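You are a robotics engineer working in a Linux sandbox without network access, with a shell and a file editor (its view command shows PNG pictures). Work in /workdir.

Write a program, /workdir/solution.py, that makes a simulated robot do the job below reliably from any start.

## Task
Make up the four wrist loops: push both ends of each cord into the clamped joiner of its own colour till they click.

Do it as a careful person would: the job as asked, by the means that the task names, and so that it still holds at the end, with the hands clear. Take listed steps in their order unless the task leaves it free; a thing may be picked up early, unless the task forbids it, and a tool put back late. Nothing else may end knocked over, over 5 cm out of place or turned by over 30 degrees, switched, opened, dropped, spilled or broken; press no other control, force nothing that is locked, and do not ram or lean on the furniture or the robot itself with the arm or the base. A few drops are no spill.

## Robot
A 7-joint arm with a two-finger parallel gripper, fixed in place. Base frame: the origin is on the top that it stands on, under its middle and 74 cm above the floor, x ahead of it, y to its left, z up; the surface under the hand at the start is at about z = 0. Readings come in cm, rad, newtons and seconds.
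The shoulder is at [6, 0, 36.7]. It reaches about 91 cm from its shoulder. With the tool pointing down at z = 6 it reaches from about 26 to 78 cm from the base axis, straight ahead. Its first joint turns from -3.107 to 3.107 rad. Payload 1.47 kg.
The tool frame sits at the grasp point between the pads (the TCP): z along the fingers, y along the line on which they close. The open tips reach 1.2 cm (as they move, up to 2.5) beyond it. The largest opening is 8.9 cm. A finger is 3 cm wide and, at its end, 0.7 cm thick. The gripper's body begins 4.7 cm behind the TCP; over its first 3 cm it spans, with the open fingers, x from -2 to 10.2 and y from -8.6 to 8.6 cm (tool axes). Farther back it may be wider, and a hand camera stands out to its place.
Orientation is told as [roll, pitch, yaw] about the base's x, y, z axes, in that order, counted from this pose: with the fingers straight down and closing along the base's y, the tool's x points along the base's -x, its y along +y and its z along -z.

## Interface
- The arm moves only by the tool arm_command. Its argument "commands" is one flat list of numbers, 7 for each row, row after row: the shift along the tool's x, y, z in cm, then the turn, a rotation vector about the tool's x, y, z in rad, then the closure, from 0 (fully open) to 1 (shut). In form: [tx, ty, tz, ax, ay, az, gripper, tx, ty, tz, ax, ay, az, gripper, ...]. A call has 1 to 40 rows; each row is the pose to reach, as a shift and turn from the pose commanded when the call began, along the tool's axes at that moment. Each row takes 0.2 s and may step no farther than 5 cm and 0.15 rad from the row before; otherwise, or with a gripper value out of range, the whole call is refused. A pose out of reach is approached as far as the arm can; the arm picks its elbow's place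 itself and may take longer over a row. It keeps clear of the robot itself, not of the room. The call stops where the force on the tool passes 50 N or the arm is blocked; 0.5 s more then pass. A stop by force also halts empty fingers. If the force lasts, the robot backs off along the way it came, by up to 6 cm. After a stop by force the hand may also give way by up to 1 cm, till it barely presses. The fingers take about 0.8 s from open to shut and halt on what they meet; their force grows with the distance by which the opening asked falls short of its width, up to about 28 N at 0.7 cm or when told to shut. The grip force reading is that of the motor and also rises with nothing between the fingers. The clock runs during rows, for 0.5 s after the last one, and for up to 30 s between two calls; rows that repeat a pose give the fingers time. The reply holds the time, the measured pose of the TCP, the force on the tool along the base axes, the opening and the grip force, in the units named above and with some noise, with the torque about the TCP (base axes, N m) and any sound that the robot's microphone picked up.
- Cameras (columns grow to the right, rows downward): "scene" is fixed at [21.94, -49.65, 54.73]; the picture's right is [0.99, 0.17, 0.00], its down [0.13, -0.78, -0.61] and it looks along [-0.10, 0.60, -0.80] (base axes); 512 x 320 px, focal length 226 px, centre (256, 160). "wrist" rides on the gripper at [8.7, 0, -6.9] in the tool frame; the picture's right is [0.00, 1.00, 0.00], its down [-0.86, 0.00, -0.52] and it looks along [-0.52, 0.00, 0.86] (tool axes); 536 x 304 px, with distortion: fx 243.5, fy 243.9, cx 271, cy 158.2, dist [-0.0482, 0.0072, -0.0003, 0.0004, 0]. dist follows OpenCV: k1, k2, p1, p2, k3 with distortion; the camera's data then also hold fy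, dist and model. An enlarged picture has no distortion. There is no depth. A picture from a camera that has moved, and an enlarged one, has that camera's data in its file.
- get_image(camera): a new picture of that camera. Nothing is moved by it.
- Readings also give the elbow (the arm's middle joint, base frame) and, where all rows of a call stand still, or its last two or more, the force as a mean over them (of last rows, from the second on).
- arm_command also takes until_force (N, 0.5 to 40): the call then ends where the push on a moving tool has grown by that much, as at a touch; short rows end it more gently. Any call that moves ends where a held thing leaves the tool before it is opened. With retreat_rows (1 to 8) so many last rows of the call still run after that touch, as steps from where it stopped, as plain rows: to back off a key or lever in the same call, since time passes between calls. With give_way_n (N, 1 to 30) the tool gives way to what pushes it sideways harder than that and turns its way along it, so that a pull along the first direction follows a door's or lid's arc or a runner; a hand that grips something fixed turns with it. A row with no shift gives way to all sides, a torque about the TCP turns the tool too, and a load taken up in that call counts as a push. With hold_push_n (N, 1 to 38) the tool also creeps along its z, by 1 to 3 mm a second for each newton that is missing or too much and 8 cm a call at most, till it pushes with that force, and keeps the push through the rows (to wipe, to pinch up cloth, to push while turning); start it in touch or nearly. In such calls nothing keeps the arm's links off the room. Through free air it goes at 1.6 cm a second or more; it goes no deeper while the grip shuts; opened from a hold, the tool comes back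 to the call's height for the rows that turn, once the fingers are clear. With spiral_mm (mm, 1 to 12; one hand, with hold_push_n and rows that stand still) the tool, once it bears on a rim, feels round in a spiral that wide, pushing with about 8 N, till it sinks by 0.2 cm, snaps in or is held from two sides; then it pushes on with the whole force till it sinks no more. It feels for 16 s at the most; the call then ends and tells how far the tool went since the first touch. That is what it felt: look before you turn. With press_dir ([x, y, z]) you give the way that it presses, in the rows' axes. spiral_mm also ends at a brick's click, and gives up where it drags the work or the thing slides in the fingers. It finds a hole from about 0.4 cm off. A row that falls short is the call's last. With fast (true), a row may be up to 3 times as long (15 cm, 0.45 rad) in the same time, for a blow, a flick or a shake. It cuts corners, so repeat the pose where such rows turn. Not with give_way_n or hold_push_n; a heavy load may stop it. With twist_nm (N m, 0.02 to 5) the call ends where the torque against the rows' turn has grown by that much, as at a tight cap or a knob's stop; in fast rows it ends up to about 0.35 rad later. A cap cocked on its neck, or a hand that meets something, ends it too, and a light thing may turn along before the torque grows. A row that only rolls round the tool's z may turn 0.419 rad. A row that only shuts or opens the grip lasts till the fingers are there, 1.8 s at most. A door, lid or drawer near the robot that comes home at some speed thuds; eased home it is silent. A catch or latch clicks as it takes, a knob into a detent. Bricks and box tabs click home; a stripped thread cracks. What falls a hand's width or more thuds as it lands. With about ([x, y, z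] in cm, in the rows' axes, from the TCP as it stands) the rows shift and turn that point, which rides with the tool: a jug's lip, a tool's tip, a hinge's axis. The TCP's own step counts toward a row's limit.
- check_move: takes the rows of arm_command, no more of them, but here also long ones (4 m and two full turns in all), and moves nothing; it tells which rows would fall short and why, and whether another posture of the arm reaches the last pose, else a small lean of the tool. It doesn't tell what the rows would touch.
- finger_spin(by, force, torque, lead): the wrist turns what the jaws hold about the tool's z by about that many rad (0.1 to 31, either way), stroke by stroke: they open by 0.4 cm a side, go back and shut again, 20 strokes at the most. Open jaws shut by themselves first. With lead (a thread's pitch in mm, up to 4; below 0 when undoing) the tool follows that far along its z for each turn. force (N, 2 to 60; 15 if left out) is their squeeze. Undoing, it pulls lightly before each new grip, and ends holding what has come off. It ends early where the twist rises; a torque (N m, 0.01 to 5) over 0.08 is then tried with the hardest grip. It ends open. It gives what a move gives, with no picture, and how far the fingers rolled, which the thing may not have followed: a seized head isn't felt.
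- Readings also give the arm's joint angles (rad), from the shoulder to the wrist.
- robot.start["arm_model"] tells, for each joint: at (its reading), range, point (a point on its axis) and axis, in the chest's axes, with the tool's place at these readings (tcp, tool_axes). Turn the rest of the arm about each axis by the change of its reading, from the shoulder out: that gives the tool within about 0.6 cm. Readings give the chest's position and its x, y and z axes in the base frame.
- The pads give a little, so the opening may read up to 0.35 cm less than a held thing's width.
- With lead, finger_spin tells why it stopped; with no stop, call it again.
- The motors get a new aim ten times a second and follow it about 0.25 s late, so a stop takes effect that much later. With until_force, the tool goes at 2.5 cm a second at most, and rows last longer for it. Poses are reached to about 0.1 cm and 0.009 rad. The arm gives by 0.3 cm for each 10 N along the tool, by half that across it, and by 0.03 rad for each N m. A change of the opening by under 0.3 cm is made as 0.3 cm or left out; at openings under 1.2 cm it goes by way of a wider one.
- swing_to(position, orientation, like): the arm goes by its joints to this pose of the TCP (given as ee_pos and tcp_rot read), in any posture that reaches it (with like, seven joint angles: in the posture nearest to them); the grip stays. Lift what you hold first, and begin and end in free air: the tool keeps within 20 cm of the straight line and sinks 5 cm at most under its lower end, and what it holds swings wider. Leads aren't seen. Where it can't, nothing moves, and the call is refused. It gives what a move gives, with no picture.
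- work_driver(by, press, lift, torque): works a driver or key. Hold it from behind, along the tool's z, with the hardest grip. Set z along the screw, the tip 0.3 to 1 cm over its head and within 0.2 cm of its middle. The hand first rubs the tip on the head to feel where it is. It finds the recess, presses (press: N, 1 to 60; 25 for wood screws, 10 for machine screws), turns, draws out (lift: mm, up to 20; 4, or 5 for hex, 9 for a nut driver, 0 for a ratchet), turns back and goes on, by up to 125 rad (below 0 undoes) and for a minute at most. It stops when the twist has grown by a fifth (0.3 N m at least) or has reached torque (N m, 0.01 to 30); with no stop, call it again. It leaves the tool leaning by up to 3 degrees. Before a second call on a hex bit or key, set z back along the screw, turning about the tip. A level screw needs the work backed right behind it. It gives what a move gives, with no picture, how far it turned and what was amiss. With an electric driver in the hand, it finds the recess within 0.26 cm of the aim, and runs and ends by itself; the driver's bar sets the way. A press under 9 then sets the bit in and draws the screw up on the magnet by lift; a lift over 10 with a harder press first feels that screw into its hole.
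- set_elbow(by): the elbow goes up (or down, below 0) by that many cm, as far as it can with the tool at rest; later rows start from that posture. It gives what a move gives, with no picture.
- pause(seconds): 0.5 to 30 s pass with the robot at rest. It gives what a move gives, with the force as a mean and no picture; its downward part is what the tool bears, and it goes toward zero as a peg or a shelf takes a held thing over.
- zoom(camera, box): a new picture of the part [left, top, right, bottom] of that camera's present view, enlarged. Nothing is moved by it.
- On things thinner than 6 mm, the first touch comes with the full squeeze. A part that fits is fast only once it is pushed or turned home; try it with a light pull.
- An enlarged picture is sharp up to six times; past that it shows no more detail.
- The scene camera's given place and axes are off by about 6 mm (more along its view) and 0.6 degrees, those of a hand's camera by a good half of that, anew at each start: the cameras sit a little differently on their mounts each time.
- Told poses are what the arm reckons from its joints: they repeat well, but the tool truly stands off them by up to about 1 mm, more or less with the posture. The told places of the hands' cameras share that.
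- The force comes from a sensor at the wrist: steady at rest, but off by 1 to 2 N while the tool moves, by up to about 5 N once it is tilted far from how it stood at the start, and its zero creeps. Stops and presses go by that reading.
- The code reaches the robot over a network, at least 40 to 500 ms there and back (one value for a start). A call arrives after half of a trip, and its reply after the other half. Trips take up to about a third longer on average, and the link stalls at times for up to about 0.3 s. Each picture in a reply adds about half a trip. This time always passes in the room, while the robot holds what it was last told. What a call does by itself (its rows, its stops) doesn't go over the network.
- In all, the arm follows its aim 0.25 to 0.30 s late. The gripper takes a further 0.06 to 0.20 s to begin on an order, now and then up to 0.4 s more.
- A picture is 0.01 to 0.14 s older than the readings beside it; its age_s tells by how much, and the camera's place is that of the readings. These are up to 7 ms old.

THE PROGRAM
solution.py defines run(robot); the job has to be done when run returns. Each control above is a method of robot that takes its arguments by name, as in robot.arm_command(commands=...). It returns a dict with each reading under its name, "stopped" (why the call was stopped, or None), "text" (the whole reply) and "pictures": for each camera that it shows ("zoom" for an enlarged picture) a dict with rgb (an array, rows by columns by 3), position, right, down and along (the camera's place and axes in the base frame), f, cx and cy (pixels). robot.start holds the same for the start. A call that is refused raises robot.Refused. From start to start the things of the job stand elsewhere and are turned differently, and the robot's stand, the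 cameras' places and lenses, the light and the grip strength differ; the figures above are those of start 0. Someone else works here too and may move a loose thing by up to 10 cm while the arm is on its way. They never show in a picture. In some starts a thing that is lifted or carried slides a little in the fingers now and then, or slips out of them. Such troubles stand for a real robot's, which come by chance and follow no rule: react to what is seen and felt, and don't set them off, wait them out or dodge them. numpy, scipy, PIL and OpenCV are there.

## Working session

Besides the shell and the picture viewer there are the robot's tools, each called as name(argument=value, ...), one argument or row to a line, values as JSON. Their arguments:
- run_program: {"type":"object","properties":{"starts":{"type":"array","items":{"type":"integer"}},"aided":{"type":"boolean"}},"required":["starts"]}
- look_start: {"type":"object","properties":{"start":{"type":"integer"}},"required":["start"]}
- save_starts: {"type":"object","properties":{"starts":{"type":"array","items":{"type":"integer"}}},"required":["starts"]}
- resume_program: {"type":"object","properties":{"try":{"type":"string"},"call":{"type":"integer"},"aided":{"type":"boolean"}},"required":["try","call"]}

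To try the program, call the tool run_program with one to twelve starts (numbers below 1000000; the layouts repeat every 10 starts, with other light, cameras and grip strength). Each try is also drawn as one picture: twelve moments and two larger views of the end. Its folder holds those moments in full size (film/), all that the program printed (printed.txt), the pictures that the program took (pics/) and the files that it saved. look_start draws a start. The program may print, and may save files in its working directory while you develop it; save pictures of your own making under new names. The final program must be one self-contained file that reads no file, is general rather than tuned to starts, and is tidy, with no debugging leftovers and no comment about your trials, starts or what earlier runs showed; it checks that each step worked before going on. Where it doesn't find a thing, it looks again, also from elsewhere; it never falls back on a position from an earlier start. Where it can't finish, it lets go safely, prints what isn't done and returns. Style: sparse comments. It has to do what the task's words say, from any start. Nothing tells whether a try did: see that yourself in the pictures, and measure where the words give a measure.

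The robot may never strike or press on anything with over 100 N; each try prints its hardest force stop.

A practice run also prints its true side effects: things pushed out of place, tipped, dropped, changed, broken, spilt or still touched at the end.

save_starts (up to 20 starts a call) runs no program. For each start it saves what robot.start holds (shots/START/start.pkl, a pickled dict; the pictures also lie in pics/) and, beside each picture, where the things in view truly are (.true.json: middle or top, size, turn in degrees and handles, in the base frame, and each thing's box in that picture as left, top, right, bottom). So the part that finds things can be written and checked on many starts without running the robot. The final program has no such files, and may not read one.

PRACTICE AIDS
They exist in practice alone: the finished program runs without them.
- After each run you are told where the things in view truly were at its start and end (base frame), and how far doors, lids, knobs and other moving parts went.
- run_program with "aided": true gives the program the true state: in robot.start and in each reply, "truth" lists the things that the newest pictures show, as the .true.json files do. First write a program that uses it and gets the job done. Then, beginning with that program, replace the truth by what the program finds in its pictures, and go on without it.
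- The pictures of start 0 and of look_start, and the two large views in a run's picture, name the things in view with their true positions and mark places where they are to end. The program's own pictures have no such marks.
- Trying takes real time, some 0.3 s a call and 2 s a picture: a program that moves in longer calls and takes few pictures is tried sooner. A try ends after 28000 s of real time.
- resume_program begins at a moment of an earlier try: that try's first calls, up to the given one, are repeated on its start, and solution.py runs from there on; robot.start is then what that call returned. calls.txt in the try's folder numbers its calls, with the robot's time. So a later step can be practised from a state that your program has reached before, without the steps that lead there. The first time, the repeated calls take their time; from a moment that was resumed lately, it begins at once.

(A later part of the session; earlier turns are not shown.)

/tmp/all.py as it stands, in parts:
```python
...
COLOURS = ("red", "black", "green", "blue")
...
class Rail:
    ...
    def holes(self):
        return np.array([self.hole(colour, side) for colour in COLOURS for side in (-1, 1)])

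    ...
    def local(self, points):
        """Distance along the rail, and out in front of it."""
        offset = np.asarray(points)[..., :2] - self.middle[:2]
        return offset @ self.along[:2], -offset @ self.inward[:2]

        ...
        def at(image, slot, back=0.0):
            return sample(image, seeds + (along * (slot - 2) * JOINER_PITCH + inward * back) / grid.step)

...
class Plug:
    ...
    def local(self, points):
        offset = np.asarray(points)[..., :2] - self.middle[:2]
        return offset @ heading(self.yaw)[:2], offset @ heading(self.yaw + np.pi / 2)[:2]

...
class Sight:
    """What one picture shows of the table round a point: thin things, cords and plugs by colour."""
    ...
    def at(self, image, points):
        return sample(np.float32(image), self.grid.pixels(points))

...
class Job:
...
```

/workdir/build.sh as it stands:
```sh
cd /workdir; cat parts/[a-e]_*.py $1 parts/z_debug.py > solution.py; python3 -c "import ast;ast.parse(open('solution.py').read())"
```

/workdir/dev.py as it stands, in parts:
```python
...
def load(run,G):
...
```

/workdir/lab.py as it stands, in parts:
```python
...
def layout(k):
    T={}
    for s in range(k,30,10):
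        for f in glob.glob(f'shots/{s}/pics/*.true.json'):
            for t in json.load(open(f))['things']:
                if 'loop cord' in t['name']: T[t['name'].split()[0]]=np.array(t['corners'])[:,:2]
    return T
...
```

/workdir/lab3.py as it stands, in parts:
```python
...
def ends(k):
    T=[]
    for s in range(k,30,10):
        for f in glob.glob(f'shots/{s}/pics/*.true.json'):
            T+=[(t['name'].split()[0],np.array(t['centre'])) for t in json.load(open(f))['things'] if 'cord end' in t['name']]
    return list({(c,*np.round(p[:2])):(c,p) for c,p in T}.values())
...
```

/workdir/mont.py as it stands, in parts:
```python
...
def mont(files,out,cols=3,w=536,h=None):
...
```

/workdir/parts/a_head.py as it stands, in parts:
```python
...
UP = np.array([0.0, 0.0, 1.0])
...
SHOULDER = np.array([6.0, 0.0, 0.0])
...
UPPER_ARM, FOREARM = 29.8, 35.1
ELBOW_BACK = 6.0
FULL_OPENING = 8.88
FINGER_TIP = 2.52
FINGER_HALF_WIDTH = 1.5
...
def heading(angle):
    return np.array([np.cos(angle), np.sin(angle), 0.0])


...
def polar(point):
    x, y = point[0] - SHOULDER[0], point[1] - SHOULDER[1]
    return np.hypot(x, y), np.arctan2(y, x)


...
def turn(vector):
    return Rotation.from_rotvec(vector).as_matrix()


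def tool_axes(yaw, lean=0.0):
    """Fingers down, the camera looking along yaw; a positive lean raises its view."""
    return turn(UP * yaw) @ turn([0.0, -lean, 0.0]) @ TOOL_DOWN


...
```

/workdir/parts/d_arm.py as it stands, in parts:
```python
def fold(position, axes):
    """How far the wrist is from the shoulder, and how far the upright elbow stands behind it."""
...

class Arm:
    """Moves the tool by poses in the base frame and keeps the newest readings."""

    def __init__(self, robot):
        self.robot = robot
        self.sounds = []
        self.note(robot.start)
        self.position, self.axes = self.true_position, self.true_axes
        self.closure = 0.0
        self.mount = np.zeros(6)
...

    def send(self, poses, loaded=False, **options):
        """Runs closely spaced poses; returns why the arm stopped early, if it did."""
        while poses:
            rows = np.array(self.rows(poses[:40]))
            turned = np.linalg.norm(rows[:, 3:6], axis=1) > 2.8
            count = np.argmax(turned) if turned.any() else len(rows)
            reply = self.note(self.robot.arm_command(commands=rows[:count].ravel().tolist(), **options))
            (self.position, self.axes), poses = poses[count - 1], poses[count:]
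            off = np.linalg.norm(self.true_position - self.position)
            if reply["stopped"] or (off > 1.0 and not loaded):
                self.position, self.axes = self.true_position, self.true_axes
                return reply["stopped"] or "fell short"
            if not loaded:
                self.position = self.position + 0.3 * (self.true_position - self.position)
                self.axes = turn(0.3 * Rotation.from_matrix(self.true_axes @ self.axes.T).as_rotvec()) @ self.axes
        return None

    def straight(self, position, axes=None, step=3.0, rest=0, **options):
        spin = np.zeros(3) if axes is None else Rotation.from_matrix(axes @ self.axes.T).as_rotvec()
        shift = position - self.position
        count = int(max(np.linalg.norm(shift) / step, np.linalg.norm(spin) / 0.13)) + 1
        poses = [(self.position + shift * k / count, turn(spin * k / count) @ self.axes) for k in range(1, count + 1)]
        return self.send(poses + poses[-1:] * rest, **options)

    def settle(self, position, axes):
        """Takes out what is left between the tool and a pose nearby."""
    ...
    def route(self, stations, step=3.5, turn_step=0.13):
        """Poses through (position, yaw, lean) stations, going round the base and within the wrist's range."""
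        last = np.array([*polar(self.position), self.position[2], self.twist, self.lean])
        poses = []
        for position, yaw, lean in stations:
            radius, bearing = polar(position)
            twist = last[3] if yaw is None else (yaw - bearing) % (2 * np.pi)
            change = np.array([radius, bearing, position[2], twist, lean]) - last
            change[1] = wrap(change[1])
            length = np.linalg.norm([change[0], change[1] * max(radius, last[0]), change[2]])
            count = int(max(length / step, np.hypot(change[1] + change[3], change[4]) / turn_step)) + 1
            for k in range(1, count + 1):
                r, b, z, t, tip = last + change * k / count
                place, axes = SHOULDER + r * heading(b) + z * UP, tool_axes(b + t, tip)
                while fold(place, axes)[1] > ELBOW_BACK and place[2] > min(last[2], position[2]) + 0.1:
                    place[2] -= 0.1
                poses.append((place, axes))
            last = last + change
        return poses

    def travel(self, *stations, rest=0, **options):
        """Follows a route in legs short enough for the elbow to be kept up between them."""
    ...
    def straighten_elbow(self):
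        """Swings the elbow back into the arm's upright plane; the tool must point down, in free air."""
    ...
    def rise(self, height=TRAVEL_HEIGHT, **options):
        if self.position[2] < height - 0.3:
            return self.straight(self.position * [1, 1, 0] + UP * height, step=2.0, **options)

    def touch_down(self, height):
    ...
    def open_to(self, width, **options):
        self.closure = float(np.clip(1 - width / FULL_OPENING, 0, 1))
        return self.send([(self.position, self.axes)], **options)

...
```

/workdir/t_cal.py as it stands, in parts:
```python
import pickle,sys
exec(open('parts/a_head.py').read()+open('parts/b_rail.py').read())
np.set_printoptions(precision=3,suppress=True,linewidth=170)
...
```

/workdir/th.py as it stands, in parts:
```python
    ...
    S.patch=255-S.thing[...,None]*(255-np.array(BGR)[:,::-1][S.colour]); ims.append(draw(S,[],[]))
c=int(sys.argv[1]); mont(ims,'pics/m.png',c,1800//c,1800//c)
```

```bash
cd /workdir && python3 - <<'EOF'
p='parts/d_arm.py'; s=open(p).read()
s=s.replace('''class Arm:
''','''def eased(position, axes, about=None):
    """The tool's axes, tilted so as to take the wrist outward where the elbow could not fold far enough."""
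    sideways = heading(polar(position)[1] + np.pi / 2)
    about = sideways if about is None else about * np.sign(about @ sideways)
    for _ in range(40):
        if fold(position, axes)[0] < LEAST_SPAN:
            axes = turn(0.01 * about) @ axes
    return axes


class Arm:
''')
s=s.replace('''    def send(self, poses, loaded=False, **options):
        """Runs closely spaced poses; returns why the arm stopped early, if it did."""
        while poses:
''','''    def spaced(self, poses, step=4.0):
        """These poses, with others between them where one is too far from the last."""
        spaced = [(self.position, self.axes)]
        for position, axes in poses:
            start, start_axes = spaced[-1]
            shift, spin = position - start, Rotation.from_matrix(axes @ start_axes.T).as_rotvec()
            count = int(max(np.linalg.norm(shift) / step, np.linalg.norm(spin) / 0.14)) + 1
            spaced += [(start + shift * k / count, turn(spin * k / count) @ start_axes) for k in range(1, count + 1)]
        return spaced[1:]

    def send(self, poses, loaded=False, **options):
        """Runs through poses; returns why the arm stopped early, if it did."""
        poses = self.spaced(poses)
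        while poses:
''')
s=s.replace('''        spin = np.zeros(3) if axes is None else Rotation.from_matrix(axes @ self.axes.T).as_rotvec()
        shift = position - self.position
        count = int(max(np.linalg.norm(shift) / step, np.linalg.norm(spin) / 0.13)) + 1
        poses = [(self.position + shift * k / count, turn(spin * k / count) @ self.axes) for k in range(1, count + 1)]
''','''        poses = self.spaced([(position, self.axes if axes is None else axes)], step)
''')
s=s.replace('''                place, axes = SHOULDER + r * heading(b) + z * UP, tool_axes(b + t, tip)
''','''                place = SHOULDER + r * heading(b) + z * UP
                axes = eased(place, tool_axes(b + t, tip))
''')
s=s.replace('''            return self.straight(self.position * [1, 1, 0] + UP * height, step=2.0, **options)
''','''            position = self.position * [1, 1, 0] + UP * height
            return self.straight(position, eased(position, self.axes), step=2.0, **options)
''')
open(p,'w').write(s)
p='parts/a_head.py'; s=open(p).read()
s=s.replace("ELBOW_BACK = 6.0\n","ELBOW_BACK = 6.0\nLEAST_SPAN = 15.0\n")
open(p,'w').write(s)
EOF
cat > /tmp/x2.py <<'EOF'

def run(robot):
    global LEAST_SPAN
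    job = Job(robot); arm = job.arm
    arm.open_to(1.0)
    def show(tag, r=None):
        print(tag, r, 'pos', arm.true_position, 'miss', round(np.linalg.norm(arm.true_position - arm.position), 2), 'tilt %.3f' % np.arccos(-arm.true_axes[2, 2]), 'err %.3f' % Rotation.from_matrix(arm.true_axes @ arm.axes.T).magnitude(), 'q', arm.joints, 'e', arm.elbow, 't', robot.t, flush=True)
    home = (np.array([46, -8, 20.]), 1.7, 0.0)
    arm.travel((home[0], None, 0.0), home)
    for LEAST_SPAN, x in ((15, 24.9), (16.5, 24.9), (14.2, 24.9), (15, 23.2), (15, 27), (15, 30)):
        arm.straighten_elbow(); show(f'--- {LEAST_SPAN} {x}')
        show('carry', arm.travel((np.array([36, -12, 9.5]), 1.2, 0.0), (np.array([x + .8, -5.5, 5.2]), 1.7, 0.0), rest=1))
        goal = np.array([x, 0, 5.2]); axes = eased(goal, tool_axes(1.7), heading(1.7))
        show('line', arm.straight(goal - 2.6 * heading(1.7), axes, step=1.0, rest=1))
        show('line', arm.straight(goal - 1.3 * heading(1.7), axes, step=.5, rest=1))
        arm.settle(goal - 1.3 * heading(1.7), axes); show('settle')
        for k in range(3): show('push', arm.straight(arm.position + .45 * heading(1.7), rest=2, loaded=True))
        show('rise', arm.rise())
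        show('home', arm.travel(home))
EOF
sh build.sh /tmp/x2.py
```

```text
(no output)
```

run_program(
  starts=[4],
)

```text
start 4: the program ran to its end; ended at 110 s after 76 calls; force stops 0; side effects: none; picture: runs/020_start4/film.png
truly, at the start (base frame, cm): red loop cord middle [35.1, -21.7, 0.2]; red cord end middle [25.9, -25.6, 0.5], turned 100.0 degrees; red cord end middle [25.2, -21.3, 0.5], turned 100.0 degrees; black loop cord middle [15.3, -73.3, 0.3]; black cord end middle [5.4, -72.4, 0.5], turned 72.0 degrees; black cord end middle [6.8, -68.2, 0.5], turned 72.0 degrees; green loop cord middle [26.4, -8.3, 0.3]; green cord end middle [16.5, -8.0, 0.5], turned 75.0 degrees; blue loop cord middle [17.2, -52.6, 0.3]; blue cord end middle [10.6, -60.0, 0.5], turned 125.0 degrees; blue cord end middle [8.0, -56.5, 0.5], turned 125.0 degrees; wrist loop card middle [-11.7, -43.5, 9.0], turned 92.0 degrees
truly, at the end (base frame, cm): red loop cord middle [35.1, -21.7, 0.2]; red cord end middle [25.9, -25.6, 0.5], turned 100.0 degrees; red cord end middle [25.2, -21.3, 0.5], turned 100.0 degrees; black loop cord middle [15.3, -73.3, 0.3]; black cord end middle [5.4, -72.4, 0.5], turned 72.0 degrees; black cord end middle [6.8, -68.2, 0.5], turned 72.0 degrees; green loop cord middle [26.4, -8.3, 0.3]; green cord end middle [16.5, -8.0, 0.5], turned 75.0 degrees; green cord end middle [17.6, -3.7, 0.5], turned 75.0 degrees; blue loop cord middle [17.2, -52.6, 0.3]; blue cord end middle [10.6, -60.0, 0.5], turned 125.0 degrees; blue cord end middle [8.0, -56.5, 0.5], turned 125.0 degrees
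4.81] t 83.8
line None pos [27.15 -1.29  5.26] miss 0.04 tilt 0.005 err 0.004 q [-0.24  0.17  0.31  3.08  0.43 -0.11  1.08] e [15.88 -0.8  64.79] t 85.3
settle None pos [27.2  -1.27  5.14] miss 0.03 tilt 0.005 err 0.004 q [-0.24  0.18  0.31  3.08  0.43 -0.13  1.09] e [16.2  -0.8  64.69] t 87.8
push None pos [27.16 -0.83  5.16] miss 0.04 tilt 0.005 err 0.004 q [-0.22  0.18  0.32  3.08  0.44 -0.13  1.1 ] e [16.2  -0.59 64.69] t 89.1
push None pos [27.05 -0.44  5.13] miss 0.04 tilt 0.005 err 0.004 q [-0.21  0.18  0.33  3.09  0.45 -0.13  1.11] e [16.19 -0.5  64.68] t 90.3
push None pos [26.98  0.09  5.15] miss 0.06 tilt 0.005 err 0.004 q [-0.2   0.18  0.34  3.09  0.46 -0.13  1.13] e [16.19 -0.19 64.71] t 91.6
rise None pos [27.05  0.08  9.51] miss 0.04 tilt 0.059 err 0.003 q [ 0.36 -0.18 -0.48  3.09 -0.34  0.28  1.66] e [ 6.1  -2.52 66.38] t 93.1
home None pos [46.01 -8.02 19.97] miss 0.03 tilt 0.005 err 0.004 q [ 0.4   0.01 -0.59  2.44  0.01  0.7   1.24] e [11.31 -1.   66.  ] t 95.2
--- 15 30 None pos [45.99 -7.99 19.99] miss 0.0 tilt 0.003 err 0.000 q [ 0.4   0.   -0.59  2.44  0.    0.7   1.24] e [11.2  -0.99 66.01] t 96.7
carry None pos [30.84 -5.42  5.11] miss 0.09 tilt 0.002 err 0.002 q [-0.04  0.22  0.01  2.92  0.69 -0.01  0.73] e [17.58 -0.29 64.11] t 100.0
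line None pos [30.3  -2.59  5.19] miss 0.03 tilt 0.002 err 0.002 q [ 0.04  0.21  0.07  2.95  0.73 -0.02  0.81] e [17.21  0.7  64.29] t 101.5
line None pos [30.2  -1.27  5.18] miss 0.03 tilt 0.002 err 0.002 q [ 0.08  0.21  0.08  2.96  0.75 -0.03  0.85] e [17.1   1.3  64.28] t 103.0
settle None pos [30.2  -1.27  5.18] miss 0.03 tilt 0.002 err 0.002 q [ 0.08  0.21  0.08  2.96  0.75 -0.03  0.85] e [17.1   1.3  64.28] t 103.0
push None pos [30.09 -0.83  5.2 ] miss 0.03 tilt 0.002 err 0.002 q [ 0.09  0.21  0.09  2.96  0.76 -0.03  0.86] e [17.09  1.51 64.29] t 104.2
push None pos [30.05 -0.42  5.19] miss 0.03 tilt 0.002 err 0.002 q [ 0.1   0.21  0.1   2.96  0.76 -0.03  0.88] e [17.01  1.6  64.3 ] t 105.5
push None pos [30.02  0.11  5.18] miss 0.06 tilt 0.002 err 0.002 q [ 0.12  0.21  0.1   2.96  0.77 -0.03  0.89] e [17.02  1.89 64.29] t 106.7
rise None pos [29.94  0.12  9.52] miss 0.06 tilt 0.002 err 0.002 q [ 0.6  -0.12 -0.73  3.04 -0.41  0.2   1.71] e [ 8.3  -2.61 66.3 ] t 108.1
home None pos [46.03 -8.07 20.  ] miss 0.05 tilt 0.003 err 0.002 q [ 0.65  0.   -0.85  2.44  0.01  0.7   1.24] e [11.2 -1.  66. ] t 110.1
END t 110.1 calls 76 pics 0 real 109 failures {'red': 0, 'black': 0, 'green': 0, 'blue': 0}
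```

```bash
cd /workdir && cat runs/020_start4/printed.txt | grep -v "^push" | cut -c1-170
```

```text
--- 15 24.9 None pos [45.99 -7.98 19.95] miss 0.0 tilt 0.004 err 0.000 q [-0.57  0.    0.38  2.45 -0.    0.69  1.25] e [11.09 -0.97 66.  ] t 9.5
carry None pos [25.64 -5.5   5.23] miss 0.05 tilt 0.030 err 0.002 q [-0.21  0.15 -0.22  3.08 -0.48 -0.07  1.49] e [14.99 -3.1  64.92] t 12.9
line None pos [25.19 -2.61  5.24] miss 0.05 tilt 0.091 err 0.001 q [-0.05  0.12 -0.19  3.08 -0.41  0.02  1.61] e [14.61 -1.41 65.2 ] t 14.3
line None pos [25.08 -1.25  5.24] miss 0.04 tilt 0.091 err 0.001 q [-0.01  0.12 -0.17  3.09 -0.39  0.02  1.66] e [14.6  -0.89 65.19] t 15.8
settle None pos [25.07 -1.28  5.21] miss 0.04 tilt 0.091 err 0.004 q [-0.01  0.12 -0.17  3.09 -0.39  0.02  1.65] e [14.7  -0.99 65.19] t 18.3
rise None pos [24.9   0.1   9.59] miss 0.06 tilt 0.149 err 0.002 q [-0.13 -0.2   0.18  3.1   0.08  0.39  1.41] e [ 5.21  1.   66.4 ] t 23.4
home None pos [46.1  -8.13 19.95] miss 0.12 tilt 0.003 err 0.002 q [-0.25  0.01  0.05  2.44  0.    0.7   1.24] e [11.3  -1.11 66.01] t 25.8
--- 16.5 24.9 None pos [46.05 -8.05 19.95] miss 0.0 tilt 0.003 err 0.000 q [-0.25  0.    0.05  2.44  0.    0.69  1.24] e [11.3  -1.11 66.01] t 26.7
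carry None pos [25.62 -5.51  5.29] miss 0.08 tilt 0.091 err 0.003 q [-0.3   0.13  0.01  3.06 -0.07  0.04  1.21] e [14.5  -2.58 65.09] t 30.2
line None pos [25.19 -2.66  5.25] miss 0.07 tilt 0.149 err 0.004 q [ 0.06  0.12 -0.2   3.05 -0.18  0.12  1.48] e [14.61 -0.62 65.2 ] t 31.7
line None pos [25.12 -1.26  5.22] miss 0.04 tilt 0.155 err 0.004 q [ 0.06  0.11 -0.13  3.05 -0.12  0.13  1.49] e [14.49 -0.19 65.21] t 33.1
settle None pos [25.04 -1.23  5.21] miss 0.07 tilt 0.148 err 0.005 q [ 0.08  0.11 -0.15  3.06 -0.14  0.12  1.51] e [14.49 -0.11 65.19] t 35.6
rise None pos [24.92  0.07  9.53] miss 0.03 tilt 0.208 err 0.002 q [ 0.1  -0.16 -0.1   3.05 -0.09  0.46  1.53] e [ 6.49 -0.5  66.49] t 40.6
home None pos [46.04 -8.06 19.92] miss 0.08 tilt 0.006 err 0.005 q [ 0.03  0.01 -0.23  2.44  0.01  0.7   1.23] e [11.39 -0.99 66.  ] t 42.9
--- 14.2 24.9 None pos [45.98 -8.01 20.  ] miss 0.0 tilt 0.004 err 0.000 q [ 0.03  0.   -0.23  2.44  0.01  0.7   1.24] e [11.18 -1.   65.98] t 44.0
carry None pos [25.73 -5.55  5.15] miss 0.05 tilt 0.003 err 0.002 q [-0.39  0.16  0.21  3.11  0.28 -0.13  0.98] e [15.5  -2.69 64.8 ] t 47.5
line None pos [25.27 -2.55  5.2 ] miss 0.03 tilt 0.045 err 0.004 q [-0.11  0.14  0.15  3.11  0.43 -0.06  1.04] e [15.21 -0.31 64.99] t 48.9
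line None pos [25.11 -1.32  5.18] miss 0.04 tilt 0.047 err 0.002 q [-0.09  0.14  0.2   3.11  0.45 -0.07  1.09] e [15.2   0.19 65.01] t 50.4
settle None pos [25.01 -1.29  5.27] miss 0.06 tilt 0.054 err 0.005 q [-0.08  0.13  0.18  3.11  0.46 -0.04  1.08] e [14.9   0.19 65.1 ] t 52.9
rise None pos [24.87  0.08  9.45] miss 0.04 tilt 0.110 err 0.002 q [ 0.46 -0.25 -0.64  3.12 -0.48  0.37  1.75] e [ 4.71 -4.19 66.1 ] t 58.2
home None pos [46.08 -8.03 20.  ] miss 0.06 tilt 0.008 err 0.006 q [ 0.59  0.01 -0.79  2.44  0.02  0.71  1.23] e [11.39 -0.89 65.98] t 60.4
--- 15 23.2 None pos [46.05 -7.99 19.98] miss 0.0 tilt 0.006 err 0.000 q [ 0.59  0.01 -0.79  2.44  0.01  0.7   1.24] e [11.39 -0.89 65.98] t 62.2
carry None pos [23.95 -5.56  5.18] miss 0.06 tilt 0.091 err 0.003 q [ 0.1   0.15 -0.11  3.05  0.87  0.05  0.55] e [15.5  0.3 64.9] t 65.7
line None pos [23.53 -2.58  5.21] miss 0.01 tilt 0.147 err 0.003 q [ 0.59  0.13 -0.48  3.08  0.56  0.1   0.99] e [14.4   2.7  65.09] t 67.3
line None pos [23.38 -1.29  5.19] miss 0.01 tilt 0.147 err 0.003 q [ 0.61  0.13 -0.43  3.09  0.59  0.1   1.03] e [14.2  3.1 65.2] t 68.7
settle None pos [23.38 -1.29  5.19] miss 0.01 tilt 0.147 err 0.003 q [ 0.61  0.13 -0.43  3.09  0.59  0.1   1.03] e [14.2  3.1 65.2] t 68.7
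rise None pos [23.23  0.08  9.48] miss 0.03 tilt 0.208 err 0.003 q [ 0.82 -0.33 -1.06  3.07 -0.68  0.56  1.9 ] e [ 4.51 -8.3  65.2 ] t 73.9
home None pos [46.03 -7.96 20.02] miss 0.04 tilt 0.005 err 0.004 q [ 1.4  -0.16 -1.6   2.44 -0.24  0.72  1.42] e [10.31 -5.7  65.61] t 76.3
--- 15 27 None pos [45.97 -7.93 19.96] miss 0.0 tilt 0.004 err 0.000 q [ 0.1  -0.   -0.29  2.45 -0.    0.69  1.25] e [11.1  -1.01 65.99] t 78.9
carry None pos [27.81 -5.45  5.29] miss 0.07 tilt 0.005 err 0.004 q [-0.33  0.17  0.19  3.05  0.37 -0.07  0.94] e [15.89 -2.29 64.7 ] t 82.4
line None pos [27.34 -2.58  5.24] miss 0.03 tilt 0.005 err 0.004 q [-0.27  0.17  0.28  3.08  0.41 -0.1   1.04] e [15.91 -1.3  64.81] t 83.8
line None pos [27.15 -1.29  5.26] miss 0.04 tilt 0.005 err 0.004 q [-0.24  0.17  0.31  3.08  0.43 -0.11  1.08] e [15.88 -0.8  64.79] t 85.3
settle None pos [27.2  -1.27  5.14] miss 0.03 tilt 0.005 err 0.004 q [-0.24  0.18  0.31  3.08  0.43 -0.13  1.09] e [16.2  -0.8  64.69] t 87.8
rise None pos [27.05  0.08  9.51] miss 0.04 tilt 0.059 err 0.003 q [ 0.36 -0.18 -0.48  3.09 -0.34  0.28  1.66] e [ 6.1  -2.52 66.38] t 93.1
home None pos [46.01 -8.02 19.97] miss 0.03 tilt 0.005 err 0.004 q [ 0.4   0.01 -0.59  2.44  0.01  0.7   1.24] e [11.31 -1.   66.  ] t 95.2
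--- 15 30 None pos [45.99 -7.99 19.99] miss 0.0 tilt 0.003 err 0.000 q [ 0.4   0.   -0.59  2.44  0.    0.7   1.24] e [11.2  -0.99 66.01] t 96.7
carry None pos [30.84 -5.42  5.11] miss 0.09 tilt 0.002 err 0.002 q [-0.04  0.22  0.01  2.92  0.69 -0.01  0.73] e [17.58 -0.29 64.11] t 100.0
line None pos [30.3  -2.59  5.19] miss 0.03 tilt 0.002 err 0.002 q [ 0.04  0.21  0.07  2.95  0.73 -0.02  0.81] e [17.21  0.7  64.29] t 101.5
line None pos [30.2  -1.27  5.18] miss 0.03 tilt 0.002 err 0.002 q [ 0.08  0.21  0.08  2.96  0.75 -0.03  0.85] e [17.1   1.3  64.28] t 103.0
settle None pos [30.2  -1.27  5.18] miss 0.03 tilt 0.002 err 0.002 q [ 0.08  0.21  0.08  2.96  0.75 -0.03  0.85] e [17.1   1.3  64.28] t 103.0
rise None pos [29.94  0.12  9.52] miss 0.06 tilt 0.002 err 0.002 q [ 0.6  -0.12 -0.73  3.04 -0.41  0.2   1.71] e [ 8.3  -2.61 66.3 ] t 108.1
home None pos [46.03 -8.07 20.  ] miss 0.05 tilt 0.003 err 0.002 q [ 0.65  0.   -0.85  2.44  0.01  0.7   1.24] e [11.2 -1.  66. ] t 110.1
END t 110.1 calls 76 pics 0 real 109 failures {'red': 0, 'black': 0, 'green': 0, 'blue': 0}
```

```bash
cd /workdir && cat > tb.py <<'EOF'
from lab3 import *
ims=[]
for run in ['018_start30','018_start31','018_start32','016_start13','018_start34','018_start35','018_start36','018_start37','018_start38','018_start39']:
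    D=load(run,G); rail=D['rail']; sc=5
    al,ou=np.meshgrid(np.arange(-55,55,1/sc),np.arange(-15,50,1/sc))
    P=rail.middle*[1,1,0]+al[...,None]*rail.along-ou[...,None]*rail.inward
    T=np.zeros(al.shape); N=T.copy()
    for n,a,*_ in D['sights']:
        v=D['views'][n]
        if v.who[1]!='look_at': continue
        S=Sight(v,rail,*a); T+=S.at(S.table,P); N+=S.at(S.seen,P)
    im=np.uint8(np.where(N>.5,90+160*T/(N+1e-6),0))[...,None].repeat(3,2)
    Q=lambda p:tuple(int(x) for x in (np.array(rail.local(p))+[55,15])*sc)
    for c,K in layout(int(run[-1])).items(): cv2.polylines(im,[np.int32([Q(p) for p in K])],False,BGR[COLOURS.index(c)],1)
    for c,p in ends(int(run[-1])): cv2.circle(im,Q(p),3,BGR[COLOURS.index(c)],-1)
    for h in rail.holes(): cv2.circle(im,Q(h),2,(255,0,255),-1)
    for r in (19,26,70): cv2.circle(im,Q(SHOULDER),r*sc,(0,200,255),1)
    for o in (10,20,30,40): cv2.line(im,(0,(o+15)*sc),(550,(o+15)*sc),(200,150,150),1)
    cv2.putText(im,run[-1],(5,20),0,.7,(0,0,255),2); ims.append(im); print(run,rail.middle,np.degrees(rail.yaw))
mont(ims,'pics/m.png',3,550)
EOF
python3 tb.py
```

```text
018_start30 [42.55 -2.47  2.93] 92.46773661233651
018_start31 [40.31 -8.62  3.02] 83.82076444758832
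018_start32 [43.73 -2.47  2.96] 93.8839501984578
016_start13 [ 42.79 -12.12   2.98] 78.68070287486846
018_start34 [  7.9  -35.87   3.04] 182.37050396084857
018_start35 [42.6  -6.07  2.82] 88.78535691008067
018_start36 [36.54  0.8   2.9 ] 98.59055030147641
018_start37 [42.81 -2.14  2.98] 93.2157522483876
018_start38 [38.77 -0.45  2.99] 91.48806604499661
018_start39 [43.47  5.45  2.95] 102.87419110642381
```

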